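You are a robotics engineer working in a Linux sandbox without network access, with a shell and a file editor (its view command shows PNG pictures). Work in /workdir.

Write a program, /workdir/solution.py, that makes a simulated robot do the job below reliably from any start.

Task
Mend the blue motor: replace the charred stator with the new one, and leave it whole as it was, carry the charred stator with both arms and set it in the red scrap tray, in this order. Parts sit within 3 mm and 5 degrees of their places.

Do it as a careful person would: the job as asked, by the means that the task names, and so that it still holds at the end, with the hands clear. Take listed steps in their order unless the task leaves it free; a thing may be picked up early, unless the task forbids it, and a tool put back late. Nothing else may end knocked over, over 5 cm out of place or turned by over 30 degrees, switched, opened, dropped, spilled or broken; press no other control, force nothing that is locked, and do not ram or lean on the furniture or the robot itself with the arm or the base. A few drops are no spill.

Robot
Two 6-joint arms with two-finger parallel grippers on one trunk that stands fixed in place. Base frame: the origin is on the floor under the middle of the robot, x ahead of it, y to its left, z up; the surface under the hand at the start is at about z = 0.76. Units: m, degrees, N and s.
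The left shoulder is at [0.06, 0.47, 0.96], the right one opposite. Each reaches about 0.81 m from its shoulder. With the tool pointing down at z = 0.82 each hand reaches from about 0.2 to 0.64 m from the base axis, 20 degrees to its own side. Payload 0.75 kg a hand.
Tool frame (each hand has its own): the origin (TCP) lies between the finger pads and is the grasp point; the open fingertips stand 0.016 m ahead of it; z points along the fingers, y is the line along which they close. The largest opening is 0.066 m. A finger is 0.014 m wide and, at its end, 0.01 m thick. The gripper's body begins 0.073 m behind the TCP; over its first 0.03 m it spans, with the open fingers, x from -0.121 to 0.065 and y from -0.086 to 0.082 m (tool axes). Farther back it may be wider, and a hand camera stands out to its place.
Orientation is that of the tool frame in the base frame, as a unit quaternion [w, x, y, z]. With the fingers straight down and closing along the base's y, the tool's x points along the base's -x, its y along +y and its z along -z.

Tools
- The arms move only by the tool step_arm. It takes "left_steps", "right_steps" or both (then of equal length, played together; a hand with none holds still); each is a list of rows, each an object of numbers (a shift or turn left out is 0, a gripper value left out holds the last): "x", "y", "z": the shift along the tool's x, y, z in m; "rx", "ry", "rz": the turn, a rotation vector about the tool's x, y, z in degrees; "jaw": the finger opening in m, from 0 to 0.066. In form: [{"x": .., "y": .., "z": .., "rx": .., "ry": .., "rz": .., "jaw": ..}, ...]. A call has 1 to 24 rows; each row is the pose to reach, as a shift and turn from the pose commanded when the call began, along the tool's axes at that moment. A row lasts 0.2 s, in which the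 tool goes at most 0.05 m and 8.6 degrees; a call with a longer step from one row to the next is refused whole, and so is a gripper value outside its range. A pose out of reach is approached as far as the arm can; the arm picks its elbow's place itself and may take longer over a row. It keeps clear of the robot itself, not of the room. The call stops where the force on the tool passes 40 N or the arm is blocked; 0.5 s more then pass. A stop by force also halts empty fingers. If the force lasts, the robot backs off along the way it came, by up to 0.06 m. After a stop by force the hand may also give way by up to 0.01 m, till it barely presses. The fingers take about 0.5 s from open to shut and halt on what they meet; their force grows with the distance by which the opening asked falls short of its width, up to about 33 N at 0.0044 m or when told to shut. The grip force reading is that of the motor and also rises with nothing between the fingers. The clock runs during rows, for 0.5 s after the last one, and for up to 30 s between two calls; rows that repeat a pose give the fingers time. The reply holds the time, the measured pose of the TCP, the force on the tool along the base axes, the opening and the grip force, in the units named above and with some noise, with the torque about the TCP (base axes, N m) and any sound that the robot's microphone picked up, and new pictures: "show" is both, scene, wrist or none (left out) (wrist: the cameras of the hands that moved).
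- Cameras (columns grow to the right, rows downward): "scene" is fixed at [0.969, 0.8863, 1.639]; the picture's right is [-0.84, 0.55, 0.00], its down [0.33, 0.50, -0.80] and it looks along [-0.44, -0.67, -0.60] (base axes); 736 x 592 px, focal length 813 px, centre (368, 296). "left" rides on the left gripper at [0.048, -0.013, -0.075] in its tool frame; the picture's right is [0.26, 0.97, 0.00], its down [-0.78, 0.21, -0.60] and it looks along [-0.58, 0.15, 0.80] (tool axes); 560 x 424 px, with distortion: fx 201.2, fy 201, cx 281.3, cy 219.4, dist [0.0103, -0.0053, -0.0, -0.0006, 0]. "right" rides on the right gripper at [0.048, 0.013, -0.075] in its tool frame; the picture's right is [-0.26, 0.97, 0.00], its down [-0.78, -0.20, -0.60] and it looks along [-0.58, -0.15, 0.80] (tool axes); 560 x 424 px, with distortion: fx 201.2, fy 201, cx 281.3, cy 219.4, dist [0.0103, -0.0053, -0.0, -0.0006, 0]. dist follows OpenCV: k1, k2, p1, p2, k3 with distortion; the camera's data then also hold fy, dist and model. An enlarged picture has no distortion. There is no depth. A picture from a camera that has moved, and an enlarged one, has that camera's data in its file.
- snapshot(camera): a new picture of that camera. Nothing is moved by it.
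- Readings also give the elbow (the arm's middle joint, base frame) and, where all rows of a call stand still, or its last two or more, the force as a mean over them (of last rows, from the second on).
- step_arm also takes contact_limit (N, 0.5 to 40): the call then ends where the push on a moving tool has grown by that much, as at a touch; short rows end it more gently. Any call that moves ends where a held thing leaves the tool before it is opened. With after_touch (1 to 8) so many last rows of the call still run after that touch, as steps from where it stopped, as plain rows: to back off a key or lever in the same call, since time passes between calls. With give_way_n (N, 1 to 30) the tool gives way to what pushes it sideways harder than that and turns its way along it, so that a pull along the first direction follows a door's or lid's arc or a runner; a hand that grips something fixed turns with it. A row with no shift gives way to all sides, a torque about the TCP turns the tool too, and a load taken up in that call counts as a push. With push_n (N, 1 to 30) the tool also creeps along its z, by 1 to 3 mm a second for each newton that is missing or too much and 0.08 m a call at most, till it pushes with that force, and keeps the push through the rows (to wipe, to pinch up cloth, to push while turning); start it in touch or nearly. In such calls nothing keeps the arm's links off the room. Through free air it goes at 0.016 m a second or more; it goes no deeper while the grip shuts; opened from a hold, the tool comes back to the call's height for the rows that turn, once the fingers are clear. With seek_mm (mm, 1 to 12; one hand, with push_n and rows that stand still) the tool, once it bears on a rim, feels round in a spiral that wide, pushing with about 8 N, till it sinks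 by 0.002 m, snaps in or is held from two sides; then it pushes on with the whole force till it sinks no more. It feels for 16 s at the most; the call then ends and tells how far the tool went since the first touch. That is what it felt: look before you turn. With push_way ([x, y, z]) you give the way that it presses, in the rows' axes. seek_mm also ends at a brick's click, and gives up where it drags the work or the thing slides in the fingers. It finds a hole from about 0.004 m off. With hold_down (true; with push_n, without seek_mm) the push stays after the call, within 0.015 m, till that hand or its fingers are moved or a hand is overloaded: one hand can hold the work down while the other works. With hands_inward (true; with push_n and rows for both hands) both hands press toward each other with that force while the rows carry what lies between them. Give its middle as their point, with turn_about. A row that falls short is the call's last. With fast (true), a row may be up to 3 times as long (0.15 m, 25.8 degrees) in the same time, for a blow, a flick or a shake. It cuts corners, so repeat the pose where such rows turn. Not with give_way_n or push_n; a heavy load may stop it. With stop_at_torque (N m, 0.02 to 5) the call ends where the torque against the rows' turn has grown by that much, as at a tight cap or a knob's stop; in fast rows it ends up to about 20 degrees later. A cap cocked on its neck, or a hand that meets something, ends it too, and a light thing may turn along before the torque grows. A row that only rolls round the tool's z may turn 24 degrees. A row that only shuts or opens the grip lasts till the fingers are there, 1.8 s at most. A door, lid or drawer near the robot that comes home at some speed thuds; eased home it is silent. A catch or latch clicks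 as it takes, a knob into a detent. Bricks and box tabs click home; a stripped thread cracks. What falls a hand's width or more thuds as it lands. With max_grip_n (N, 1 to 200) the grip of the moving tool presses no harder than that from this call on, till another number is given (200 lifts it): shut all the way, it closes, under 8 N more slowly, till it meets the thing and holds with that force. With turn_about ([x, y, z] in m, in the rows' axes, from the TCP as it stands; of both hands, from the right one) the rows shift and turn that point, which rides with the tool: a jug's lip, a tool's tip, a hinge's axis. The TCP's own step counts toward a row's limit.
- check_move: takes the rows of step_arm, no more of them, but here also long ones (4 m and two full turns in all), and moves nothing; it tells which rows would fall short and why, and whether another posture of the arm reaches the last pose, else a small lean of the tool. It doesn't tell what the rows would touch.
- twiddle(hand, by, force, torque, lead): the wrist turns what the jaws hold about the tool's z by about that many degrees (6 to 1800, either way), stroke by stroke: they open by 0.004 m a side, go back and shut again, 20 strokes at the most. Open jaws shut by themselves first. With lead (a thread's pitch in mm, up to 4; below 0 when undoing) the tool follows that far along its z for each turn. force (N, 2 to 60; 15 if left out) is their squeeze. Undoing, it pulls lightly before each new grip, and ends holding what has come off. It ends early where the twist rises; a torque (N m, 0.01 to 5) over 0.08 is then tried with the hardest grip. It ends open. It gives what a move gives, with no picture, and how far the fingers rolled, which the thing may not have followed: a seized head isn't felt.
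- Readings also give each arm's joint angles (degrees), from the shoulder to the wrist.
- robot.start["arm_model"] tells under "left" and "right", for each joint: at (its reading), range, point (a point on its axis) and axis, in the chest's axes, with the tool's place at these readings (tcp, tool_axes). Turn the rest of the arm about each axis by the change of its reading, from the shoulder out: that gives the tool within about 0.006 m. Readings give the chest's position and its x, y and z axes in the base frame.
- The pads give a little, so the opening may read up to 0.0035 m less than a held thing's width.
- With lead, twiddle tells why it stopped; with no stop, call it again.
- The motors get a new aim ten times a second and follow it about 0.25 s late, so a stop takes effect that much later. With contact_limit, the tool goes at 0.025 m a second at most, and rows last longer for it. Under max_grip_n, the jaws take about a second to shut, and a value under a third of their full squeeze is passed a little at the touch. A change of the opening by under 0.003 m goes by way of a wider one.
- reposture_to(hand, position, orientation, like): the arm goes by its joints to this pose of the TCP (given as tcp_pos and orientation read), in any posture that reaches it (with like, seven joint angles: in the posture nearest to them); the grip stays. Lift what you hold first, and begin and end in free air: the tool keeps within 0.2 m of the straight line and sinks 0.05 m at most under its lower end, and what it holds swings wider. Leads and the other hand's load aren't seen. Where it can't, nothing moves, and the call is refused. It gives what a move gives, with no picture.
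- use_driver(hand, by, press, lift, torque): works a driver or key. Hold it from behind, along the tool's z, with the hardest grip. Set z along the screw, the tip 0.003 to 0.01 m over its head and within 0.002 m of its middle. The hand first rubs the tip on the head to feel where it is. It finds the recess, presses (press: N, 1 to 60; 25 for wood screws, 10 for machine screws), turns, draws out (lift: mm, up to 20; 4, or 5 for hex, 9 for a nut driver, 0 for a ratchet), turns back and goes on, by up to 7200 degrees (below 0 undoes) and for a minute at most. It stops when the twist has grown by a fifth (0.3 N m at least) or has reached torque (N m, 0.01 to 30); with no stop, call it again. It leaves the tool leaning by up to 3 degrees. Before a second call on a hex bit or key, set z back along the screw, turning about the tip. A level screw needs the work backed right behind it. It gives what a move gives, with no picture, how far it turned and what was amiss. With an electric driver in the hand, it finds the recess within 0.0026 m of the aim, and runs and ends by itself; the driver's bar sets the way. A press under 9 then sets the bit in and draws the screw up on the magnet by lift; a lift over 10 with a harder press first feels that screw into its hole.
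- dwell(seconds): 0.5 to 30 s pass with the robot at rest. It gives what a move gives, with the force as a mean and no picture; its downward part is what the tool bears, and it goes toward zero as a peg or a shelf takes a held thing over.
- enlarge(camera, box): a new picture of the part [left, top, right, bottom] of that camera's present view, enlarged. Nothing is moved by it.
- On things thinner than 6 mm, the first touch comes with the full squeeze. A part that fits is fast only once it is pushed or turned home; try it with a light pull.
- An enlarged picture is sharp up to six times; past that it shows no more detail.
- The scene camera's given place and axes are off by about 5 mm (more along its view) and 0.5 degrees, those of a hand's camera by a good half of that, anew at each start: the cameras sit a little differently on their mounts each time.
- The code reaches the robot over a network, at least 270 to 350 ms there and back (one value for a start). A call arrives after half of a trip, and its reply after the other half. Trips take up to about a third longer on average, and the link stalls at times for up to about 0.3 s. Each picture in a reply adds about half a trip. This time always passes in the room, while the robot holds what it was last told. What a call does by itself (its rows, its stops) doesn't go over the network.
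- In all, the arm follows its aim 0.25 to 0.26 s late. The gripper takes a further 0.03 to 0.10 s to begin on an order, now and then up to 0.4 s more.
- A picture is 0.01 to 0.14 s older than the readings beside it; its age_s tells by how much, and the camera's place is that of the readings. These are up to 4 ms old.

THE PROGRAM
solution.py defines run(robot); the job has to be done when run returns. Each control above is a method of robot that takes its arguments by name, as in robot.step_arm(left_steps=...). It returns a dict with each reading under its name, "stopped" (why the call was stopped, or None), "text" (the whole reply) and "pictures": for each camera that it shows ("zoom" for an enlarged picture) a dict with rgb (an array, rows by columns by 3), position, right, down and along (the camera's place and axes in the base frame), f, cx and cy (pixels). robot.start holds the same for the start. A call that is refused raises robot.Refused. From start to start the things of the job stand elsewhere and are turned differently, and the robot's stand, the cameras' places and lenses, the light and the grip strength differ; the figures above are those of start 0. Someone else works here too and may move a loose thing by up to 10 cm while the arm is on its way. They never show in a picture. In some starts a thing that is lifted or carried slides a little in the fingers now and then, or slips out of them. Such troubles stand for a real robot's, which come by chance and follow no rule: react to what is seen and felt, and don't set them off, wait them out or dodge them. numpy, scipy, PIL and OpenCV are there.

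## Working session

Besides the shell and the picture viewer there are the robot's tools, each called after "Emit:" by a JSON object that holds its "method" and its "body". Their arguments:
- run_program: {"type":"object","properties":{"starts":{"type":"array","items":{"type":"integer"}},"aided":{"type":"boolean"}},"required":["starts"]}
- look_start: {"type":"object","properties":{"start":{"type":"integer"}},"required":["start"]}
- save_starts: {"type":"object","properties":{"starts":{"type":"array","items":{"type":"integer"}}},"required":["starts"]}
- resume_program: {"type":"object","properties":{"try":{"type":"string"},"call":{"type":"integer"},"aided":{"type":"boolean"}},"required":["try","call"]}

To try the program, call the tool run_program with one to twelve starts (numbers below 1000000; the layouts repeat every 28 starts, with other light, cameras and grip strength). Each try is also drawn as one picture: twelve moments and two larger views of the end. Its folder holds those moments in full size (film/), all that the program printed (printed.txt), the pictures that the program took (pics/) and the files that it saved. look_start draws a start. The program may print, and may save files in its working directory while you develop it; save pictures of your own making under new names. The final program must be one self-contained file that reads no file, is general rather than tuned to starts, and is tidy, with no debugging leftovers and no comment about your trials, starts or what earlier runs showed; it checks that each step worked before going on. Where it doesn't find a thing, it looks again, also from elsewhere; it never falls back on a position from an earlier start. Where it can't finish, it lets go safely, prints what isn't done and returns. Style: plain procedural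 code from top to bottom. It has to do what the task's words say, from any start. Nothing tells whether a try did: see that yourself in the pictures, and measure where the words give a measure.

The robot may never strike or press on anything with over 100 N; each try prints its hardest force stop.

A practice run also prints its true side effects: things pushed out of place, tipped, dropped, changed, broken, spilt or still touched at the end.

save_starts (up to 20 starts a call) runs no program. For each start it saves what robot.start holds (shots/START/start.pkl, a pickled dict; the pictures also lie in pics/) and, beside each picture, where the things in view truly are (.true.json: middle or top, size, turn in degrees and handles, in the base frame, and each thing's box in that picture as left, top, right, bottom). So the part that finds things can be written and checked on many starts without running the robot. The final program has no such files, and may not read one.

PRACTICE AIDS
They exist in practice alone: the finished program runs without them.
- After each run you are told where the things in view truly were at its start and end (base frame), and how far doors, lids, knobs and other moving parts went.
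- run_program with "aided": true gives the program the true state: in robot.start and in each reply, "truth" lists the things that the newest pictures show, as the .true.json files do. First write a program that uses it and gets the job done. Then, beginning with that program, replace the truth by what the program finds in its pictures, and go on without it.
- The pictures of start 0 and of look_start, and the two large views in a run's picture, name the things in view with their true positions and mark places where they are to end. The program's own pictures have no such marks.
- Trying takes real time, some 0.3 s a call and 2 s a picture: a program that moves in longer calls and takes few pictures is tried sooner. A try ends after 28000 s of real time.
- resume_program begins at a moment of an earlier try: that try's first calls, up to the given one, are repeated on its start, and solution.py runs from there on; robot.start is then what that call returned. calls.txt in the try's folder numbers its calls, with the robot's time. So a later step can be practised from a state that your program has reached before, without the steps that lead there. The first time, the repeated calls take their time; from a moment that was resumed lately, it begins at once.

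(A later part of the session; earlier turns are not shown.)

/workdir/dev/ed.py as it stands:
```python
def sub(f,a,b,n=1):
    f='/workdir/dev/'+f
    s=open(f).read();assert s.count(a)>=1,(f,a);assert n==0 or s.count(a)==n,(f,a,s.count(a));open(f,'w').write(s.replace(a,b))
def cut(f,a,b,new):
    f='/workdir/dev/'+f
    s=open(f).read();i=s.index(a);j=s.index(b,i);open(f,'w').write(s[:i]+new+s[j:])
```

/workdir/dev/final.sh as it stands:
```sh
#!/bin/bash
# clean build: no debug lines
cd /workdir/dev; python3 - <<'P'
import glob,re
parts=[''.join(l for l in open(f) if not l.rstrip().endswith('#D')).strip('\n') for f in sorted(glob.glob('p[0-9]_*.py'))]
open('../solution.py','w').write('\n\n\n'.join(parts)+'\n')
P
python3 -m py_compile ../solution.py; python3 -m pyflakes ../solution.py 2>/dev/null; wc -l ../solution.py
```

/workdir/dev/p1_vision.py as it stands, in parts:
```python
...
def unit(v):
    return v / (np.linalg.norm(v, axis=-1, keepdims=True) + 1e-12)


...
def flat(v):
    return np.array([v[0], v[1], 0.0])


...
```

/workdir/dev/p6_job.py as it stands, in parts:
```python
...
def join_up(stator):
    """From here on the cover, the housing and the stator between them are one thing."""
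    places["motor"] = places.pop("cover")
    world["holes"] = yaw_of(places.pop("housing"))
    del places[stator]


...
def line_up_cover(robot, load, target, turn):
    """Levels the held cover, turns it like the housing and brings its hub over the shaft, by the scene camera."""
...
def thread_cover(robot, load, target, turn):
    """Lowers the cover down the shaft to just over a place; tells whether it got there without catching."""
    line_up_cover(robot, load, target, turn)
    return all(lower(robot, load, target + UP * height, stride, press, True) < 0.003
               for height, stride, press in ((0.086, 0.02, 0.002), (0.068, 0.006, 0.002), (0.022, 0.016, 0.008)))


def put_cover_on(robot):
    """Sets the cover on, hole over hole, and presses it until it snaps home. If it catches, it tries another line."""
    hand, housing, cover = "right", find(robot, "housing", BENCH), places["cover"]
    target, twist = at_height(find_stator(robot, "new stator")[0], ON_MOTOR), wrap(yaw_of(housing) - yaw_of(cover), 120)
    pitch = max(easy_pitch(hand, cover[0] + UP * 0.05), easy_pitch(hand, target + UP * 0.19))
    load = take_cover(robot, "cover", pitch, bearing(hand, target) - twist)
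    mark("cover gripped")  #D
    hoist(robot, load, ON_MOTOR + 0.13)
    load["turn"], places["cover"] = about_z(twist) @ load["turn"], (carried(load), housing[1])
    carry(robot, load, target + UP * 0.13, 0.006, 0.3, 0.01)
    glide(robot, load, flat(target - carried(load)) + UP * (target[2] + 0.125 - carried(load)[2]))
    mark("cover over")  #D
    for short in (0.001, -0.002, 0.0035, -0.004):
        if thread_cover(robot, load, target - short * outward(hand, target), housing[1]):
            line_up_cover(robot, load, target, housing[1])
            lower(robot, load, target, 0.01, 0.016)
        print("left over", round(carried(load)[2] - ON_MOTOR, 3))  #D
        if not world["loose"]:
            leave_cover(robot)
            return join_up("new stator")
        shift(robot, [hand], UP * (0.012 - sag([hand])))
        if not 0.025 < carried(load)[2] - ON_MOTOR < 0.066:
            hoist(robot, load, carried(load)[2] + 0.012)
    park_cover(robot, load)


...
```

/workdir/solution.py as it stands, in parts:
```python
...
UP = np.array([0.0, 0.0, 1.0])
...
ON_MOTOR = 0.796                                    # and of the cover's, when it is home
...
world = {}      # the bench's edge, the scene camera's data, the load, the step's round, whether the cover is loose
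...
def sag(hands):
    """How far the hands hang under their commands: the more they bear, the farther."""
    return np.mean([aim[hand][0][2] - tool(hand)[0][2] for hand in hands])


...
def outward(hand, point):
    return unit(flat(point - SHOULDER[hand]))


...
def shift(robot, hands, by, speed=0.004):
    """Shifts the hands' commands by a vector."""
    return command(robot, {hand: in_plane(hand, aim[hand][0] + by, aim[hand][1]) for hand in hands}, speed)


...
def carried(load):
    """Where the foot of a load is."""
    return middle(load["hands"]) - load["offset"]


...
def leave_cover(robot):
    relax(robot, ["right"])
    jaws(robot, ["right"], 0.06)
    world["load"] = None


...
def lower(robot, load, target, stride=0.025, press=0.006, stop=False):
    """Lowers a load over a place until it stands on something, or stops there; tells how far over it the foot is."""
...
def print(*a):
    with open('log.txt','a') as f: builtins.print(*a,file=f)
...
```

```bash
cd /workdir/dev; cat > /tmp/e.py <<'E'
from ed import *
sub('p6_job.py','''    for short in (0.001, -0.002, 0.0035, -0.004):
        if thread_cover(robot, load, target - short * outward(hand, target), housing[1]):
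            line_up_cover(robot, load, target, housing[1])
            lower(robot, load, target, 0.01, 0.016)
        print("left over", round(carried(load)[2] - ON_MOTOR, 3))  #D
        if not world["loose"]:
            leave_cover(robot)
            return join_up("new stator")
        shift(robot, [hand], UP * (0.012 - sag([hand])))
''','''    ray = unit(flat(world["camera"]["position"] - target))      # the camera is least sure along its own view
    for line in target + np.outer([0, -0.0025, 0.0025, -0.0045, 0.0045], ray):
        if thread_cover(robot, load, line - 0.001 * outward(hand, target), housing[1]):
            line_up_cover(robot, load, line, housing[1])
            lower(robot, load, line, 0.01, 0.016)
        print("left over", round(carried(load)[2] - ON_MOTOR, 3))  #D
        shift(robot, [hand], UP * (0.012 * world["loose"] - sag([hand])))
        if not world["loose"]:
            leave_cover(robot)
            return join_up("new stator")
''')
E
PYTHONPATH=. python3 /tmp/e.py; grep -n "ray = unit" -A14 p6_job.py; ./final.sh; awk 'length>120' ../solution.py | wc -l; grep -n "#D\|log_\|rep(\|mark(\|show(\|TRUTH" ../solution.py; cat p1_vision.py
```

```text
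287:    ray = unit(flat(world["camera"]["position"] - target))      # the camera is least sure along its own view
288-    for line in target + np.outer([0, -0.0025, 0.0025, -0.0045, 0.0045], ray):
289-        if thread_cover(robot, load, line - 0.001 * outward(hand, target), housing[1]):
290-            line_up_cover(robot, load, line, housing[1])
291-            lower(robot, load, line, 0.01, 0.016)
292-        print("left over", round(carried(load)[2] - ON_MOTOR, 3))  #D
293-        shift(robot, [hand], UP * (0.012 * world["loose"] - sag([hand])))
294-        if not world["loose"]:
295-            leave_cover(robot)
296-            return join_up("new stator")
297-        if not 0.025 < carried(load)[2] - ON_MOTOR < 0.066:
298-            hoist(robot, load, carried(load)[2] + 0.012)
299-    park_cover(robot, load)
300-
301-
1620 ../solution.py
0


# ---------------------------------------------------------------- geometry
# A pose is a pair (point, rotation matrix). A part's origin is the middle of its foot.

def unit(v):
    return v / (np.linalg.norm(v, axis=-1, keepdims=True) + 1e-12)


def spin(vector):
    return Rotation.from_rotvec(vector).as_matrix()


def about_z(degrees):
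    return spin(UP * np.radians(degrees))


def swing(a, b):
    """The smallest rotation that takes the direction a to the direction b."""
    axis = np.cross(a, b)
    return spin(unit(axis) * np.arctan2(np.linalg.norm(axis), a @ b))


def compose(a, b):
    return a[0] + a[1] @ b[0], a[1] @ b[1]


def inverse(a):
    return -a[1].T @ a[0], a[1].T


def angle_between(a, b):
    return np.degrees(np.arccos(np.clip(unit(a) @ unit(b), -1, 1)))


def wrap(degrees, period=360):
    return (degrees + period / 2) % period - period / 2


def heading(v):
    return np.degrees(np.arctan2(v[1], v[0]))


def flat(v):
    return np.array([v[0], v[1], 0.0])


def project(cam, points):
    d = points - cam["position"]
    depth = np.maximum(d @ cam["along"], 1e-3)
    x, y = d @ cam["right"] / depth, d @ cam["down"] / depth
    if "dist" in cam:
        k1, k2, p1, p2, _ = cam["dist"]
        r2 = np.minimum(x * x + y * y, 4.0)
        gain = 1 + k1 * r2 + k2 * r2 * r2
        x, y = (x * gain + 2 * p1 * x * y + p2 * (r2 + 2 * x * x),
                y * gain + p1 * (r2 + 2 * y * y) + 2 * p2 * x * y)
    return np.stack([cam["cx"] + cam["f"] * x, cam["cy"] + cam.get("fy", cam["f"]) * y], -1)


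def sample(image, uv):
    """Bilinear values of an image at pixel places of any shape; zero outside it."""
    points = uv.reshape(-1, 2).astype(np.float32)
    count = len(points)
    padded = np.zeros((-(-max(count, 1) // 1024) * 1024, 2), np.float32)
    padded[:count] = points
    values = cv2.remap(image, padded.reshape(-1, 1024, 2), None, cv2.INTER_LINEAR)
    return values.reshape((-1,) + image.shape[2:])[:count].reshape(uv.shape[:-1] + image.shape[2:])


# ---------------------------------------------------------------- the parts' shapes
# circles: (radius, height, weight); walls: (radius, bottom, top, weight);
# solid: cones (bottom, top, lower radius, upper radius) that hide what lies behind;
# paint: rings (radius, height, colour, weight) that show that colour (or, weighted below zero, don't).

COVER = dict(
    circles=[(0.098, 0.0058, 1), (0.0846, 0.0137, 0.7), (0.0859, 0.0072, 0.5), (0.0496, 0.0275, 1),
             (0.0216, 0.0429, 2), (0.0218, 0.0328, 1), (0.0097, 0.044, 3)],
    walls=[(0.022, 0.033, 0.043, 1)],
    solid=[(0, 0.0058, 0.098, 0.098), (0.0058, 0.0137, 0.0859, 0.0846), (0.0137, 0.0275, 0.0846, 0.0496),
           (0.0275, 0.0328, 0.0496, 0.0218), (0.0328, 0.0435, 0.0218, 0.0216)],
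    paint=[(0.092, 0.006, "blue", 1), (0.075, 0.017, "blue", 1), (0.058, 0.024, "blue", 1),
           (0.036, 0.030, "blue", 1), (0.112, 0.005, "blue", -1)])
SHAFT_IN_COVER = dict(circles=[(0.0073, 0.112, 2), (0.0038, 0.1135, 1)], walls=[(0.0075, 0.046, 0.111, 1.5)],
                      solid=[(0.044, 0.112, 0.0075, 0.0075)], paint=[])
MOTOR = {key: COVER[key] + SHAFT_IN_COVER[key] for key in COVER}
HOUSING = dict(
    circles=[(0.098, 0.0355, 1), (0.082, 0.0363, 0.7), (0.081, 0.0446, 1), (0.0703, 0.0458, 1)],
    walls=[],
    solid=[(0, 0.022, 0.03, 0.086), (0.022, 0.032, 0.086, 0.086), (0.032, 0.036, 0.098, 0.098),
           (0.036, 0.045, 0.082, 0.081)],
    paint=[(0.075, 0.045, "pink", 3), (0.090, 0.036, "pink", -1), (0.062, 0.045, "pink", -1)])
STATOR = dict(
    circles=[(0.0669, 0.0377, 1), (0.0669, 0.0199, 0.7), (0.0496, 0.0436, 0.4), (0.0174, 0.0689, 1.5),
             (0.0149, 0.0695, 1), (0.0174, 0.0592, 1), (0.0073, 0.1436, 2), (0.0038, 0.145, 1.5)],
    walls=[(0.0075, 0.072, 0.142, 2), (0.0175, 0.06, 0.068, 1), (0.0669, 0.021, 0.037, 1)],
    solid=[(0, 0.02, 0.0175, 0.0175), (0.02, 0.0377, 0.0669, 0.0669), (0.0377, 0.042, 0.064, 0.061),
           (0.059, 0.069, 0.0174, 0.0174), (0.042, 0.1436, 0.0075, 0.0075)],
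    paint=[(0.057, 0.042, "copper", 1), (0.041, 0.041, "copper", 2), (0.026, 0.038, "copper", -1),
           (0.08, 0.037, "copper", -1)])
SEATED = dict(  # a stator in the housing
    circles=STATOR["circles"] + [(radius, height - 0.005, weight) for radius, height, weight in HOUSING["circles"]],
    walls=STATOR["walls"], paint=STATOR["paint"] + [(0.075, 0.04, "pink", 2)],
    solid=STATOR["solid"] + [(bottom - 0.005, top - 0.005, *radii) for bottom, top, *radii in HOUSING["solid"]])


def square(half_x, half_y, height, weight, corner=0.0):
    """The four sides of a level rectangle, as lines that stop short of its corners."""
    return [line for side in (-1, 1) for line in (
        ((side * half_x, corner - half_y, height), (side * half_x, half_y - corner, height), weight),
        ((corner - half_x, side * half_y, height), (half_x - corner, side * half_y, height), weight))]


def frame(half_x, half_y, height):
    """Points along the sides of a level rectangle."""
    return np.concatenate([np.linspace(a, b, 9)[:-1] for a, b, _ in square(half_x, half_y, height, 0, 0.01)])


TRAY = dict(
    circles=[], walls=[], solid=[], paint=[], blocks=[(0.1, 0.095, 0, 0.035)],
    lines=square(0.1, 0.095, 0.035, 1, 0.015) + square(0.0985, 0.0935, 0.002, 1, 0.015),
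    patches=[(frame(0.096, 0.091, 0.034), "red", 1), (frame(0.101, 0.096, 0.008), "red", 1),
             (frame(0.05, 0.05, 0.035), "red", 0.5), (frame(0.105, 0.1, 0), "red", -1),
             (frame(0.105, 0.1, 0.037), "red", -1)])
REST = dict(
    circles=[(0.0165, 0.03, 2)], walls=[], solid=[], paint=[], blocks=[(0.05, 0.05, 0, 0.03)],
    lines=square(0.05, 0.05, 0.03, 1) + square(0.05, 0.05, 0.001, 0.5),
    patches=[(frame(0.043, 0.043, 0.03), "wood", 1), (frame(0.028, 0.028, 0.03), "wood", 0.5),
             (frame(0.056, 0.056, 0), "wood", -1), (frame(0.056, 0.056, 0.032), "wood", -1)])


def circle(radius, height, count):
    a = np.linspace(0, 2 * np.pi, count, endpoint=False)
    return (np.stack([radius * np.cos(a), radius * np.sin(a), np.full(count, height)], 1),
            np.stack([-np.sin(a), np.cos(a), np.zeros(count)], 1))


def hidden_by(shape, pose, points, eye):
    """Which of the points a part hides from the eye."""
    points, eye = (points - pose[0]) @ pose[1], (eye - pose[0]) @ pose[1]
    way = eye - points
    length = np.linalg.norm(way, axis=1, keepdims=True)
    steps = np.minimum(np.arange(0.002, 0.24, 0.002)[None], length)
    ray = points[:, None] + steps[..., None] * (way / length)[:, None]
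    r, z = np.hypot(ray[..., 0], ray[..., 1]), ray[..., 2]
    inside = np.zeros(r.shape, bool)
    for z0, z1, r0, r1 in shape["solid"]:
        inside |= (z > z0) & (z < z1 - 0.0007) & (r < r0 + (r1 - r0) * (z - z0) / (z1 - z0) - 0.0007)
    for half_x, half_y, z0, z1 in shape.get("blocks", []):
        inside |= ((abs(ray[..., 0]) < half_x - 0.001) & (abs(ray[..., 1]) < half_y - 0.001)
                   & (z > z0) & (z < z1 - 0.001))
    return inside.any(1)


def visible(view, shape, pose, local, others):
    """Which of a part's points a view shows. The others are shapes, each with its offset and its turn."""
    world = pose[0] + local @ pose[1].T
    eye = view["position"]
    seen = (sample(view["clear"], project(view, world)) > 0.99) & ((world - eye) @ view["along"] > 0.015)
    for other, (offset, turn) in [(shape, (0, pose[1]))] + list(others):
        seen &= ~hidden_by(other, (pose[0] + offset, turn), world, eye)
    return seen


def outline(view, shape, pose, others=()):
    """Points, tangents and weights of the part's edges that this view shows."""
    eye = (view["position"] - pose[0]) @ pose[1]
    pieces = []
    for radius, height, weight in shape["circles"]:
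        pieces.append(circle(radius, height, int(14 + radius * 750)) + (weight,))
    lines = list(shape.get("lines", []))
    for radius, z0, z1, weight in shape["walls"]:
        distance = np.hypot(eye[0], eye[1])
        if distance > radius * 1.5:
            for side in (-1, 1):
                a = np.arctan2(eye[1], eye[0]) + side * np.arccos(radius / distance)
                x, y = radius * np.cos(a), radius * np.sin(a)
                lines.append(((x, y, z0), (x, y, z1), weight))
    for a, b, weight in lines:
        a, b = np.array(a), np.array(b)
        count = int(3 + np.linalg.norm(b - a) / shape.get("pitch", 0.005))
        pieces.append((np.linspace(a, b, count), np.tile(unit(b - a), (count, 1)), weight))
    points, tangents = (np.concatenate([piece[k] for piece in pieces]) for k in (0, 1))
    weights = np.concatenate([np.full(len(piece[0]), float(piece[2])) for piece in pieces])
    seen = visible(view, shape, pose, points, others)
    return points[seen], tangents[seen], weights[seen]


def paint_points(view, shape, pose, others=()):
    """Points of the part that this view shows, with each one's colour index and weight."""
    rings = [(circle(radius, height, 36)[0], colour, weight) for radius, height, colour, weight in shape["paint"]]
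    rings += shape.get("patches", [(np.zeros((0, 3)), "red", 0)])
    points = np.concatenate([ring[0] for ring in rings])
    colours = np.concatenate([np.full(len(ring[0]), ring[1]) for ring in rings])
    weights = np.concatenate([np.full(len(ring[0]), float(ring[2])) for ring in rings])
    seen = visible(view, shape, pose, points + UP * 0.002, others)
    if "blocks" in shape:
        world = placed(pose, points)
        seen &= (weights > 0) | ~hidden_by(shape, pose, world, 2 * world - view["position"])
    return points[seen], colours[seen], weights[seen]


# ---------------------------------------------------------------- pictures
# Colours: (hue in degrees, hue spread, least and greatest saturation).

COLOURS = dict(blue=(213, 16, 0.25, 1.0), pink=(352, 20, 0.11, 0.58), copper=(20, 12, 0.42, 1.0),
               red=(4, 12, 0.33, 1.0), wood=(33, 9, 0.42, 1.0), lead=(356, 11, 0.45, 1.0))


def prepare(picture):
    """A picture with the maps that the fitting needs."""
    view = dict(picture)
    rgb = picture["rgb"].astype(np.float32) / 255
    view["tone"] = cv2.GaussianBlur(np.sqrt(rgb + 0.01), (0, 0), 0.7)
    dx, dy = cv2.Sobel(view["tone"], -1, 1, 0) / 8, cv2.Sobel(view["tone"], -1, 0, 1) / 8
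    xx, yy, xy = (dx * dx).sum(2), (dy * dy).sum(2), (dx * dy).sum(2)
    strength = cv2.GaussianBlur(xx + yy, (0, 0), 1.5) + 0.012 ** 2
    view["edges"] = np.dstack([xx - yy, 2 * xy]) / strength[..., None]
    smooth = cv2.GaussianBlur(rgb, (0, 0), 1.0)
    hue, saturation, value = cv2.split(cv2.cvtColor(smooth, cv2.COLOR_RGB2HSV))
    for colour, (middle, spread, low, high) in COLOURS.items():
        view[colour] = (np.clip(2 - abs(wrap(hue - middle)) / spread * 1.3, 0, 1)
                        * np.clip((saturation - low) / 0.1 + 0.5, 0, 1)
                        * np.clip((high - saturation) / 0.1 + 0.5 + (high == 1), 0, 1)
                        * np.clip(value / 0.1 - 0.5, 0, 1))
    view["clear"] = np.zeros(rgb.shape[:2], np.float32)
    view["clear"][2:-2, 2:-2] = 1
    return view


def blurred(view, name, blur):
    if (name, blur) not in view:
        view[name, blur] = cv2.GaussianBlur(view[name], (0, 0), blur)
    return view[name, blur]


def nudge(pose, steps):
    """Poses shifted by steps[..., :3] and turned by steps[..., 3:] about the part's middle."""
    turn = spin(steps[..., 3:]) @ pose[1]
    return pose[0] + (pose[1][:, 2] - turn[..., 2]) * 0.04 + steps[..., :3], turn


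def placed(poses, local):
    return poses[0][..., None, :] + local @ np.swapaxes(poses[1], -1, -2)


def pixel_slopes(view, pose, steps, points):
    """Where points of a nudged part lie in the picture, and how they move with each further step."""
    uv = project(view, placed(nudge(pose, steps + np.eye(7, 6, -1) * 1e-5), points))
    return uv[0], (uv[1:] - uv[0]) / 1e-5


def edge_normals(view, pose, points, tangents):
    along = project(view, placed(pose, points + tangents * 1e-4)) - project(view, placed(pose, points))
    return unit(along)[:, ::-1] * [1, -1]


def doubt(view, pose, shift, rise, lean, aim, turn=0):
    """Covariance of a part's pose: its own shift, rise (m), lean and turn, and the camera's aim (degrees)."""
    arm = np.cross(pose[0] + UP * 0.04 - view["position"], np.eye(3))
    camera = np.vstack([arm, np.eye(3)]) * np.radians(aim)
    own = np.r_[shift, shift, rise, np.radians([lean, lean, turn])] + 1e-5
    return camera @ camera.T + np.diag(own ** 2)


def search(view, shape, pose, cover, others, random):
    """The nudge of a guessed pose that suits the picture best, by an annealed random search."""
    prior, parents, reach, rounds = np.linalg.inv(cover), np.zeros((1, 6)), None, 0
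    while reach is None or reach > 0.8:
        if rounds % 3 == 0:
            centre = parents[0]
            points, tangents, weights = outline(view, shape, nudge(pose, centre), others)
            spots, colours, tints = paint_points(view, shape, nudge(pose, centre), others)
            if len(points) < 12:
                break
            uv, slopes = pixel_slopes(view, pose, centre, np.vstack([points, spots]))
            n, count = edge_normals(view, nudge(pose, centre), points, tangents), len(points)
            facing = np.stack([n[:, 0] ** 2 - n[:, 1] ** 2, 2 * n[:, 0] * n[:, 1]], 1) * weights[:, None]
            across = (slopes[:, :count] * n).sum(-1)
            metric = across * weights @ across.T / weights.sum()
            reach = reach or 2 * np.sqrt(np.trace(metric @ cover)) + 1
        spread = np.linalg.cholesky(np.linalg.inv(prior * (1 + 0.3 * rounds) + metric / reach ** 2))
        size = 1500 if rounds < 3 else 500
        steps = parents[random.integers(len(parents), size=size)] + random.standard_normal((size, 6)) @ spread.T
        steps[:len(parents)] = parents
        moved = (uv.ravel() + (steps - centre) @ slopes.reshape(6, -1)).reshape(size, -1, 2)
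        blur = int(np.clip(2 ** np.round(np.log2(reach * 0.35)), 1, 8))
        score = (sample(blurred(view, "edges", blur), moved[:, :count]).reshape(size, -1) @ facing.ravel()
                 * blur ** 0.7 / max(weights.sum(), 30))
        for colour in set(colours):
            pick = np.flatnonzero(colours == colour)
            score += (sample(blurred(view, colour, blur), moved[:, count + pick]) @ tints[pick]
                      / max(tints[tints > 0].sum(), 20))
        score -= 0.004 * (steps @ prior * steps).sum(1)
        parents = steps[np.argsort(-score)[:16]]
        reach, rounds = reach * 0.72, rounds + 1
    return parents[0]


def edge_offsets(view, uv, normals, reach):
    """How far along its normal each point's edge lies, in pixels, and how clear it is."""
    t = np.arange(-reach - 1.0, reach + 1.01, 0.5)
    line = uv[:, None] + t[None, :, None] * normals[:, None]
    side = normals[:, None, ::-1] * [1, -1]
    tone = sum(sample(view["tone"], line + k * side) for k in (-1.5, 0, 1.5)) / 3
    slope = np.linalg.norm(tone[:, 2:] - tone[:, :-2], axis=-1)
    before, at, after = slope[:, :-2], slope[:, 1:-1], slope[:, 2:]
    t = t[2:-2]
    merit = np.where((at >= before) & (at > after), np.sqrt(at) * np.exp(-(t / reach) ** 2), 0)
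    rows, k = np.arange(len(uv)), merit.argmax(1)
    before, at, after = before[rows, k], at[rows, k], after[rows, k]
    offset = t[k] + 0.25 * np.clip((after - before) / (2 * at - before - after + 1e-9), -1, 1)
    return offset, np.where(merit[rows, k] > 0, np.clip(at / 0.02 - 0.3, 0, 1), 0)


def polish(view, shape, guess, cover, others, total):
    """Draws a nudged pose onto the picture's edges; tells it and its merit: how well edges and paint bear it out."""
    pose, prior, share = nudge(guess, total), np.linalg.inv(cover), 0.0
    scale = np.clip(view["f"] / np.linalg.norm(pose[0] + UP * 0.04 - view["position"]) / 1800, 1, 2)
    points, tangents, weights = outline(view, shape, pose, others)
    if len(points) < 12:
        return pose, 0.0
    for reach in (3, 3, 2, 2):
        uv, slopes = pixel_slopes(view, guess, total, points)
        normals = edge_normals(view, pose, points, tangents)
        offset, clear = edge_offsets(view, uv, normals, np.round(reach * scale))
        across, step = (slopes * normals).sum(-1), np.zeros(6)
        for _ in range(4):
            miss = (offset - step @ across) / scale
            w = weights * clear / (1 + (miss / (0.3 * reach)) ** 2) / (3 * scale) ** 2
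            step = np.linalg.solve(across * w @ across.T + prior, across * w @ offset - prior @ total)
        total = total + step
        pose = nudge(guess, total)
        share = (weights * clear) @ (abs(miss) < 1.0) / max(weights.sum(), 40)
    spots, colours, tints = paint_points(view, shape, pose, others)
    uv = project(view, placed(pose, spots))
    paint = sum(sample(view[colour], uv[colours == colour]) @ tints[colours == colour] for colour in set(colours))
    return pose, share + 0.4 * min(paint / max(tints[tints > 0].sum(), 20), share)


def fit(view, shape, guess, cover, others=()):
    """A part's pose in a picture and its merit; the best of three searches where the first is doubtful."""
    fits, random = [], np.random.default_rng(0)
    while not fits or len(fits) < 3 and 0.35 < max(merit for _, merit in fits) < 1:
        fits.append(polish(view, shape, guess, cover, others, search(view, shape, guess, cover, others, random)))
    show(view, [(shape, max(fits, key=lambda found: found[1])[0])], shape_name(shape), *[m for _, m in fits])  #D
    return max(fits, key=lambda found: found[1])


def round_about(view, image, pose, radius, height):
    """An image's values on a ring of a part, for every half degree."""
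    return sample(image, project(view, placed(pose, circle(radius, height, 720)[0])))


def ring_blur(values, degrees):
    return gaussian_filter1d(values, 2 * degrees, mode="wrap")


def turn_by_holes(view, shape, pose, others=()):
    """How far a cover or the housing is turned from a pose, by the three holes in its flange, and how clearly."""
    height, tone, dark = 0.036 if shape is HOUSING else 0.005, np.log(view["tone"].mean(-1)), []
    for radius in (0.09, 0.091, 0.092):
        on, outside = (ring_blur(round_about(view, tone, pose, r, height), 0.5) for r in (radius, radius + 0.004))
        dark.append(np.minimum.reduce([np.roll(on, 6), np.roll(on, -6), outside + 0.05]) - on)
    seen = visible(view, shape, pose, circle(0.091, height + 0.001, 720)[0], others)
    score = ring_blur((np.clip(np.max(dark, 0), 0, None) * seen).reshape(3, -1).sum(0), 0.5)
    rival = np.roll(score, -score.argmax())[12:-12].max()
    return wrap(score.argmax() / 2 - 90, 120), score.max() / (rival + 0.01)


def turn_by_leads(view, pose, others=()):
    """How far a stator is turned from a pose, by its fourteen coils and its two red leads, and how clearly."""
    copper = round_about(view, view["copper"], pose, 0.058, 0.043)
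    seen = visible(view, STATOR, pose, circle(0.058, 0.044, 720)[0], others)
    wave = (copper - copper.mean()) * seen @ np.exp(14j * np.radians(np.arange(720) / 2))
    turns, score = (np.angle(-wave, deg=True) + 360 * np.arange(14)) / 14, np.zeros(14)
    for radius, height, spread in ((0.03, 0.046, 16), (0.035, 0.047, 15), (0.04, 0.047, 14.5), (0.044, 0.046, 14)):
        seen = minimum_filter1d(visible(view, STATOR, pose, circle(radius, height, 720)[0], others), 21, mode="wrap")
        red = np.clip(ring_blur(round_about(view, view["lead"], pose, radius, height), 3) * 4, 0, 1)
        for side in (-1, 1):
            score += (red - 0.5 * seen)[np.round(2 * (turns + side * spread)).astype(int) % 720]
    return wrap(turns[score.argmax()]), np.diff(np.sort(score))[-1]


def likely_places(view, shape, height):
    """The places on the bench where a part's colours show best, the best first."""
    feet = np.stack(np.meshgrid(np.arange(0.32, 0.74, 0.006), np.arange(-0.6, 0.5, 0.006), height), -1).reshape(-1, 3)
    whole = dict(view, clear=np.ones_like(view["clear"]))
    middle = view["position"] + view["along"] * (height - view["position"][2]) / view["along"][2]
    spots, colours, tints = paint_points(whole, shape, (middle, about_z(90)))
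    uv = project(view, feet[:, None] + spots @ about_z(90).T)
    score = sum(sample(view[colour], uv[:, colours == colour]) @ tints[colours == colour] for colour in set(colours))
    places = []
    while len(places) < 3 and score.max() > 0.12 * tints[tints > 0].sum():
        places.append(feet[score.argmax()])
        score[np.linalg.norm(feet - places[-1], axis=1) < 0.08] = 0
    return places


def likely_falls(view, foot):
    """The poses of a cover fallen on an open motor at a place that suit a picture's colours best."""
    def blueness(pose):
        spots, _, tints = paint_points(view, COVER, pose)
        return sample(view["blue"], project(view, placed(pose, spots))) @ tints

    falls = [(0, 0.075, 5), (0, 0.111, 17), (0, 0.115, 45), (0.053, 0.079, 54), (0.09, 0.05, 33), (0.125, 0.028, 17),
             (0.17, 0.02, 12)]      # how far out and up it lies, and how much it leans
    poses = [(foot + about_z(way) @ [out, 0, up], spin(about_z(way)[:, 1] * np.radians(lean)))
             for out, up, lean in falls for way in range(0, 360, 20)]
    return sorted(poses, key=blueness)[-6:]


def bench_edge(view):
    """The x of the bench's near edge: the line across the picture with dark floor on one side of it."""
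    x, y = np.meshgrid(np.arange(0.28, 0.56, 0.002), np.arange(-0.5, 0.35, 0.01), indexing="ij")
    best = (0, None)
    for slope in np.arange(-0.04, 0.041, 0.005):
        uv = project(view, np.stack([x + slope * y, y, np.full(x.shape, BENCH)], -1))
        tone, seen = sample(view["tone"], uv).min(-1), sample(view["clear"], uv) > 0.99
        step = (np.clip(tone[4:] - tone[:-4], 0, 0.3) * seen[4:] * seen[:-4]).sum(1)
        step = np.convolve(step, [1, 2, 1], "same")
        best = max(best, (step.max(), x[step.argmax() + 2, 0]))
    return best[1]
```

Emit:
{"method": "run_program", "body": {"starts": [201,203,205,207,209,212,214,216,218,221,224,226]}}

```text
start 201: the program ran to its end; ended at 905 s after 521 calls; force stops 0; side effects: none; picture: runs/055_start201/film.png
truly, at the start (base frame, m): blue fan bottom cover middle [0.517, -0.2, 0.778], turned -95.0 degrees; new stator middle [0.549, 0.01, 0.853], turned -93.0 degrees; blue fan top cover middle [0.517, -0.2, 0.818], turned -95.0 degrees; charred stator middle [0.517, -0.2, 0.837], turned -95.0 degrees; scrap top [0.58, 0.22, 0.764], turned -95.0 degrees; stator rest middle [0.549, 0.01, 0.775], turned -93.0 degrees; red scrap tray middle [0.58, 0.22, 0.777], turned -95.0 degrees; wire brush middle [0.735, 0.12, 0.78], turned 87.0 degrees
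truly, at the end (base frame, m): blue fan bottom cover middle [0.517, -0.202, 0.778], turned -93.0 degrees; new stator middle [0.517, -0.201, 0.837], turned -92.0 degrees; blue fan top cover middle [0.517, -0.202, 0.818], turned -94.0 degrees; charred stator middle [0.572, 0.203, 0.836], turned -71.0 degrees; scrap top [0.584, 0.223, 0.764], turned -94.0 degrees; red scrap tray middle [0.584, 0.223, 0.777], turned -94.0 degrees
truly, parts that move: tare key slides from 0 (shut) to 2 (open) mm: -0 at the start, -0 to -0 on the way, -0 at the end; combination pliers handle turns from 0 (shut) to 32 (open) degrees: 0 at the start, 0 to 0 on the way, 0 at the end; turn counter turns from 0 (shut) to 360 (open) degrees: 0 at the start, 0 to 0 on the way, 0 at the end
Trouble: the right hand doesn't see the cover
The motor is mended and the charred stator is in the tray.

start 203: the program ran to its end; ended at 837 s after 467 calls; force stops 0; side effects: none; picture: runs/055_start203/film.png
truly, at the start (base frame, m): blue fan bottom cover middle [0.49, -0.181, 0.778], turned -71.0 degrees; new stator middle [0.526, 0.032, 0.853], turned -88.0 degrees; blue fan top cover middle [0.49, -0.181, 0.818], turned -71.0 degrees; charred stator middle [0.49, -0.181, 0.837], turned -71.0 degrees; scrap top [0.52, 0.256, 0.764], turned -95.0 degrees; stator rest middle [0.526, 0.032, 0.775], turned -88.0 degrees; red scrap tray middle [0.52, 0.256, 0.777], turned -95.0 degrees
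truly, at the end (base frame, m): blue fan bottom cover middle [0.498, -0.196, 0.778], turned -70.0 degrees; new stator middle [0.498, -0.196, 0.837], turned -72.0 degrees; blue fan top cover middle [0.498, -0.196, 0.818], turned -71.0 degrees; charred stator middle [0.506, 0.228, 0.836], turned -52.0 degrees; scrap top [0.518, 0.25, 0.764], turned -95.0 degrees; red scrap tray middle [0.518, 0.25, 0.777], turned -95.0 degrees
truly, parts that move: tare key slides from 0 (shut) to 2 (open) mm: -0 at the start, -0 to -0 on the way, -0 at the end; turn counter turns from 0 (shut) to 360 (open) degrees: 0 at the start, 0 to 0 on the way, 0 at the end; combination pliers handle turns from 0 (shut) to 32 (open) degrees: 0 at the start, 0 to 0 on the way, 0 at the end
The motor is mended and the charred stator is in the tray.

start 205: the program ran to its end; ended at 847 s after 481 calls; force stops 0; side effects: none; picture: runs/055_start205/film.png
truly, at the start (base frame, m): blue fan bottom cover middle [0.534, -0.257, 0.778], turned -98.0 degrees; new stator middle [0.577, -0.058, 0.853], turned -91.0 degrees; blue fan top cover middle [0.534, -0.257, 0.818], turned -98.0 degrees; charred stator middle [0.534, -0.257, 0.837], turned -98.0 degrees; scrap top [0.589, 0.173, 0.764], turned -92.0 degrees; stator rest middle [0.578, -0.058, 0.775], turned -91.0 degrees; red scrap tray middle [0.589, 0.173, 0.777], turned -92.0 degrees
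truly, at the end (base frame, m): blue fan bottom cover middle [0.532, -0.252, 0.778], turned -100.0 degrees; new stator middle [0.532, -0.252, 0.837], turned -100.0 degrees; blue fan top cover middle [0.532, -0.252, 0.818], turned -100.0 degrees; charred stator middle [0.574, 0.146, 0.836], turned -71.0 degrees; scrap top [0.585, 0.17, 0.764], turned -92.0 degrees; red scrap tray middle [0.585, 0.17, 0.777], turned -92.0 degrees
truly, parts that move: tare key slides from 0 (shut) to 2 (open) mm: -0 at the start, -0 to -0 on the way, -0 at the end; turn counter turns from 0 (shut) to 360 (open) degrees: 0 at the start, 0 to 0 on the way, 0 at the end
The motor is mended and the charred stator is in the tray.

start 207: the program ran to its end; ended at 827 s after 460 calls; force stops 0; side effects: none; picture: runs/055_start207/film.png
truly, at the start (base frame, m): blue fan bottom cover middle [0.509, -0.346, 0.778], turned -91.0 degrees; new stator middle [0.524, -0.048, 0.853], turned -117.0 degrees; blue fan top cover middle [0.509, -0.346, 0.818], turned -91.0 degrees; charred stator middle [0.509, -0.346, 0.837], turned -91.0 degrees; scrap top [0.51, 0.207, 0.764], turned -87.0 degrees; stator rest middle [0.524, -0.048, 0.775], turned -117.0 degrees; red scrap tray middle [0.51, 0.207, 0.777], turned -87.0 degrees; tare key middle [0.704, -0.192, 0.781], slid to -0.0 (shut 0.0, open 0.002); grey fan top cover middle [0.758, -0.428, 0.833], turned 130.0 degrees
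truly, at the end (base frame, m): blue fan bottom cover middle [0.513, -0.351, 0.778], turned -93.0 degrees; new stator middle [0.513, -0.351, 0.837], turned -93.0 degrees; blue fan top cover middle [0.513, -0.351, 0.818], turned -93.0 degrees; charred stator middle [0.499, 0.176, 0.836], turned -71.0 degrees; scrap top [0.508, 0.199, 0.764], turned -88.0 degrees; red scrap tray middle [0.508, 0.199, 0.777], turned -88.0 degrees; stator rest middle [0.529, -0.044, 0.775], turned -114.0 degrees
truly, parts that move: tare key slides from 0 (shut) to 2 (open) mm: -0 at the start, -0 to -0 on the way, -0 at the end; turn counter turns from 0 (shut) to 360 (open) degrees: 0 at the start, 0 to 0 on the way, 0 at the end
The motor is mended and the charred stator is in the tray.

start 209: the program ran to its end; ended at 859 s after 498 calls; force stops 0; side effects: none; picture: runs/055_start209/film.png
truly, at the start (base frame, m): blue fan bottom cover middle [0.502, -0.195, 0.778], turned -98.0 degrees; new stator middle [0.548, 0.026, 0.853], turned -96.0 degrees; blue fan top cover middle [0.502, -0.195, 0.818], turned -98.0 degrees; charred stator middle [0.502, -0.195, 0.837], turned -98.0 degrees; scrap top [0.548, 0.297, 0.764], turned -90.0 degrees; stator rest middle [0.548, 0.026, 0.775], turned -96.0 degrees
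truly, at the end (base frame, m): blue fan bottom cover middle [0.504, -0.196, 0.778], turned -99.0 degrees; new stator middle [0.504, -0.196, 0.837], turned -100.0 degrees; blue fan top cover middle [0.504, -0.196, 0.818], turned -99.0 degrees; charred stator middle [0.542, 0.278, 0.836], turned -73.0 degrees; scrap top [0.549, 0.3, 0.764], turned -90.0 degrees; red scrap tray middle [0.549, 0.3, 0.777], turned -90.0 degrees
truly, parts that move: tare key slides from 0 (shut) to 2 (open) mm: -0 at the start, -0 to -0 on the way, -0 at the end; turn counter turns from 0 (shut) to 360 (open) degrees: 0 at the start, 0 to 0 on the way, 0 at the end; combination pliers handle turns from 0 (shut) to 32 (open) degrees: 0 at the start, 0 to 0 on the way, 0 at the end
The motor is mended and the charred stator is in the tray.

start 212: the program ran to its end; ended at 912 s after 529 calls; force stops 0; side effects: none; picture: runs/055_start212/film.png
truly, at the start (base frame, m): blue fan bottom cover middle [0.585, -0.268, 0.778], turned -109.0 degrees; new stator middle [0.571, -0.017, 0.853], turned -76.0 degrees; blue fan top cover middle [0.585, -0.268, 0.818], turned -109.0 degrees; charred stator middle [0.585, -0.268, 0.837], turned -109.0 degrees; scrap top [0.616, 0.275, 0.764], turned -92.0 degrees; stator rest middle [0.571, -0.017, 0.775], turned -76.0 degrees
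truly, at the end (base frame, m): blue fan bottom cover middle [0.586, -0.27, 0.778], turned -111.0 degrees; new stator middle [0.586, -0.27, 0.837], turned -112.0 degrees; blue fan top cover middle [0.586, -0.27, 0.818], turned -111.0 degrees; charred stator middle [0.606, 0.253, 0.836], turned -92.0 degrees; scrap top [0.618, 0.276, 0.764], turned -92.0 degrees; red scrap tray middle [0.618, 0.276, 0.777], turned -92.0 degrees
truly, parts that move: tare key slides from 0 (shut) to 2 (open) mm: -0 at the start, -0 to -0 on the way, -0 at the end; turn counter turns from 0 (shut) to 360 (open) degrees: 0 at the start, 0 to 0 on the way, 0 at the end; combination pliers handle turns from 0 (shut) to 32 (open) degrees: 0 at the start, 0 to 0 on the way, 0 at the end
The motor is mended and the charred stator is in the tray.

start 214: the program ran to its end; ended at 697 s after 395 calls; force stops 0; side effects: none; picture: runs/055_start214/film.png
truly, at the start (base frame, m): blue fan bottom cover middle [0.472, -0.22, 0.778], turned -77.0 degrees; new stator middle [0.557, -0.005, 0.853], turned -78.0 degrees; blue fan top cover middle [0.472, -0.22, 0.818], turned -77.0 degrees; charred stator middle [0.472, -0.22, 0.837], turned -77.0 degrees; scrap top [0.527, 0.293, 0.764], turned -105.0 degrees; stator rest middle [0.557, -0.005, 0.775], turned -78.0 degrees; red scrap tray middle [0.527, 0.293, 0.777], turned -105.0 degrees; wire brush middle [0.685, 0.17, 0.78], turned 87.0 degrees; tare key middle [0.704, -0.142, 0.781], slid to -0.0 (shut 0.0, open 0.002)
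truly, at the end (base frame, m): blue fan bottom cover middle [0.473, -0.22, 0.778], turned -79.0 degrees; new stator middle [0.472, -0.22, 0.837], turned -80.0 degrees; blue fan top cover middle [0.473, -0.22, 0.818], turned -79.0 degrees; charred stator middle [0.52, 0.269, 0.836], turned -57.0 degrees; scrap top [0.531, 0.289, 0.764], turned -103.0 degrees; red scrap tray middle [0.531, 0.289, 0.777], turned -103.0 degrees
truly, parts that move: tare key slides from 0 (shut) to 2 (open) mm: -0 at the start, -0 to -0 on the way, -0 at the end; turn counter turns from 0 (shut) to 360 (open) degrees: 0 at the start, 0 to 0 on the way, 0 at the end
The motor is mended and the charred stator is in the tray.

start 216: the program ran to its end; ended at 865 s after 486 calls; force stops 0; side effects: none; picture: runs/055_start216/film.png
truly, at the start (base frame, m): blue fan bottom cover middle [0.562, -0.219, 0.778], turned -88.0 degrees; new stator middle [0.531, -0.028, 0.853], turned -84.0 degrees; blue fan top cover middle [0.562, -0.219, 0.818], turned -88.0 degrees; charred stator middle [0.562, -0.219, 0.837], turned -88.0 degrees; scrap top [0.57, 0.224, 0.764], turned -91.0 degrees; stator rest middle [0.531, -0.028, 0.775], turned -84.0 degrees; red scrap tray middle [0.57, 0.224, 0.777], turned -91.0 degrees
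truly, at the end (base frame, m): blue fan bottom cover middle [0.565, -0.22, 0.778], turned -88.0 degrees; new stator middle [0.565, -0.22, 0.837], turned -89.0 degrees; blue fan top cover middle [0.565, -0.22, 0.818], turned -88.0 degrees; charred stator middle [0.557, 0.193, 0.836], turned -69.0 degrees; scrap top [0.567, 0.219, 0.764], turned -92.0 degrees; red scrap tray middle [0.567, 0.219, 0.777], turned -92.0 degrees
truly, parts that move: tare key slides from 0 (shut) to 2 (open) mm: -0 at the start, -0 to -0 on the way, -0 at the end; turn counter turns from 0 (shut) to 360 (open) degrees: 0 at the start, 0 to 0 on the way, 0 at the end; combination pliers handle turns from 0 (shut) to 32 (open) degrees: 0 at the start, 0 to 0 on the way, 0 at the end
The motor is mended and the charred stator is in the tray.

start 218: the program ran to its end; ended at 762 s after 437 calls; force stops 0; side effects: none; picture: runs/055_start218/film.png
truly, at the start (base frame, m): blue fan bottom cover middle [0.511, -0.199, 0.778], turned -94.0 degrees; new stator middle [0.508, 0.046, 0.853], turned -112.0 degrees; blue fan top cover middle [0.511, -0.199, 0.818], turned -94.0 degrees; charred stator middle [0.511, -0.199, 0.837], turned -94.0 degrees; scrap top [0.541, 0.29, 0.764], turned -86.0 degrees; stator rest middle [0.508, 0.046, 0.775], turned -112.0 degrees; tare key middle [0.704, -0.142, 0.781], slid to -0.0 (shut 0.0, open 0.002); red scrap tray middle [0.541, 0.29, 0.777], turned -86.0 degrees
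truly, at the end (base frame, m): blue fan bottom cover middle [0.512, -0.196, 0.778], turned -94.0 degrees; new stator middle [0.513, -0.195, 0.837], turned -94.0 degrees; blue fan top cover middle [0.512, -0.196, 0.818], turned -95.0 degrees; charred stator middle [0.531, 0.263, 0.836], turned -71.0 degrees; scrap top [0.538, 0.288, 0.764], turned -86.0 degrees; red scrap tray middle [0.538, 0.288, 0.777], turned -86.0 degrees; stator rest middle [0.512, 0.044, 0.775], turned -108.0 degrees
truly, parts that move: tare key slides from 0 (shut) to 2 (open) mm: -0 at the start, -0 to -0 on the way, -0 at the end; turn counter turns from 0 (shut) to 360 (open) degrees: 0 at the start, 0 to 0 on the way, 0 at the end; combination pliers handle turns from 0 (shut) to 32 (open) degrees: 0 at the start, 0 to 0 on the way, 0 at the end
The motor is mended and the charred stator is in the tray.

start 221: the program ran to its end; ended at 1098 s after 609 calls; force stops 0; side effects: none; picture: runs/055_start221/film.png
truly, at the start (base frame, m): blue fan bottom cover middle [0.501, -0.182, 0.778], turned -81.0 degrees; new stator middle [0.529, 0.039, 0.853], turned -78.0 degrees; blue fan top cover middle [0.501, -0.182, 0.818], turned -81.0 degrees; charred stator middle [0.501, -0.182, 0.837], turned -81.0 degrees; scrap top [0.54, 0.283, 0.764], turned -98.0 degrees; stator rest middle [0.529, 0.039, 0.775], turned -78.0 degrees; black cone middle [0.46, -0.83, 0.778], turned -90.0 degrees; red scrap tray middle [0.54, 0.283, 0.777], turned -98.0 degrees; cone holder middle [0.49, -0.83, 0.768], turned 0.0 degrees; sample former set middle [0.54, -0.735, 0.823], turned -90.0 degrees; brass thumb nut middle [0.52, -0.83, 0.783], turned -90.0 degrees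; wire brush middle [0.685, 0.17, 0.78], turned 87.0 degrees
truly, at the end (base frame, m): blue fan bottom cover middle [0.504, -0.189, 0.778], turned -78.0 degrees; new stator middle [0.504, -0.189, 0.837], turned -78.0 degrees; blue fan top cover middle [0.504, -0.189, 0.818], turned -79.0 degrees; charred stator middle [0.526, 0.257, 0.836], turned -56.0 degrees; red scrap tray middle [0.54, 0.279, 0.777], turned -99.0 degrees
truly, parts that move: tare key slides from 0 (shut) to 2 (open) mm: -0 at the start, -0 to -0 on the way, -0 at the end; turn counter turns from 0 (shut) to 360 (open) degrees: 0 at the start, 0 to 0 on the way, 0 at the end; combination pliers handle turns from 0 (shut) to 32 (open) degrees: 0 at the start, 0 to 0 on the way, 0 at the end
Trouble: the cover slipped out of the fingers
Trouble: the cover slipped out of the fingers
The motor is mended and the charred stator is in the tray.

start 224: the program ran to its end; ended at 874 s after 499 calls; force stops 0; side effects: none; picture: runs/055_start224/film.png
truly, at the start (base frame, m): blue fan bottom cover middle [0.511, -0.281, 0.778], turned -90.0 degrees; new stator middle [0.509, 0.032, 0.853], turned -55.0 degrees; blue fan top cover middle [0.511, -0.281, 0.818], turned -90.0 degrees; charred stator middle [0.511, -0.281, 0.837], turned -90.0 degrees; scrap top [0.544, 0.28, 0.764], turned -85.0 degrees; stator rest middle [0.509, 0.032, 0.775], turned -55.0 degrees; red scrap tray middle [0.544, 0.28, 0.777], turned -85.0 degrees
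truly, at the end (base frame, m): blue fan bottom cover middle [0.515, -0.281, 0.778], turned -91.0 degrees; new stator middle [0.514, -0.281, 0.837], turned -90.0 degrees; blue fan top cover middle [0.515, -0.281, 0.818], turned -92.0 degrees; charred stator middle [0.531, 0.251, 0.836], turned -61.0 degrees; scrap top [0.54, 0.273, 0.764], turned -86.0 degrees; red scrap tray middle [0.54, 0.273, 0.777], turned -86.0 degrees
truly, parts that move: tare key slides from 0 (shut) to 2 (open) mm: -0 at the start, -0 to -0 on the way, -0 at the end; turn counter turns from 0 (shut) to 360 (open) degrees: 0 at the start, 0 to 0 on the way, 0 at the end
Trouble: the cover doesn't come off
Trouble: the charred stator has been moved
The motor is mended and the charred stator is in the tray.

start 226: the program ran to its end; ended at 823 s after 451 calls; force stops 0; side effects: none; picture: runs/055_start226/film.png
truly, at the start (base frame, m): blue fan bottom cover middle [0.478, -0.226, 0.778], turned -97.0 degrees; new stator middle [0.502, 0.014, 0.853], turned -82.0 degrees; blue fan top cover middle [0.478, -0.226, 0.818], turned -97.0 degrees; charred stator middle [0.478, -0.226, 0.837], turned -97.0 degrees; scrap top [0.527, 0.29, 0.764], turned -87.0 degrees; stator rest middle [0.502, 0.014, 0.775], turned -82.0 degrees; red scrap tray middle [0.527, 0.29, 0.777], turned -87.0 degrees
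truly, at the end (base frame, m): blue fan bottom cover middle [0.476, -0.223, 0.778], turned -98.0 degrees; new stator middle [0.476, -0.223, 0.837], turned -97.0 degrees; blue fan top cover middle [0.476, -0.223, 0.818], turned -98.0 degrees; charred stator middle [0.518, 0.27, 0.836], turned -70.0 degrees; scrap top [0.526, 0.291, 0.764], turned -87.0 degrees; red scrap tray middle [0.526, 0.291, 0.777], turned -87.0 degrees
truly, parts that move: tare key slides from 0 (shut) to 2 (open) mm: -0 at the start, -0 to -0 on the way, -0 at the end; turn counter turns from 0 (shut) to 360 (open) degrees: 0 at the start, 0 to 0 on the way, 0 at the end; combination pliers handle turns from 0 (shut) to 32 (open) degrees: 0 at the start, 0 to 0 on the way, 0 at the end
The motor is mended and the charred stator is in the tray.
```

View /workdir/runs/055_start221/film.png

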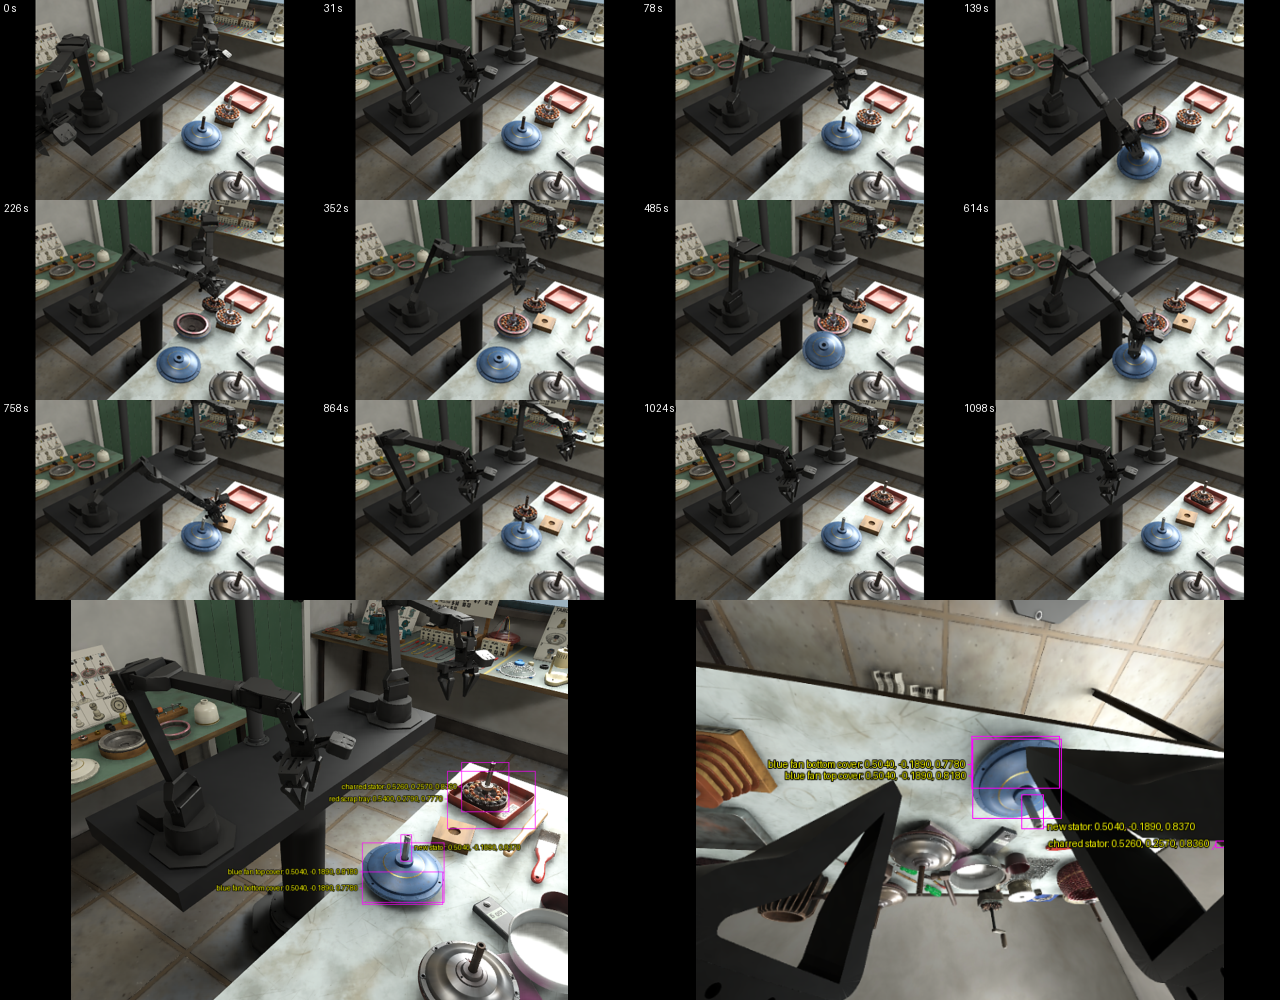

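```bash
cd /workdir; cp solution.py /tmp/solution_055.py; rm -rf /tmp/dev_bak9; cp -r dev /tmp/dev_bak9; ls runs/055_start203 runs/055_start203/film; cat runs/055_start224/printed.txt; df -h . | tail -1
```

```text
runs/055_start203:
calls.txt
film
film.png
pics
printed.txt
solution.py

runs/055_start203/film:
00_0s.png
01_30s.png
02_57s.png
03_90s.png
04_130s.png
05_190s.png
06_296s.png
07_416s.png
08_544s.png
09_640s.png
10_749s.png
11_837s.png
Trouble: the cover doesn't come off
Trouble: the charred stator has been moved
The motor is mended and the charred stator is in the tray.
/dev/vda        252G  4.9G   77G   6% /
```

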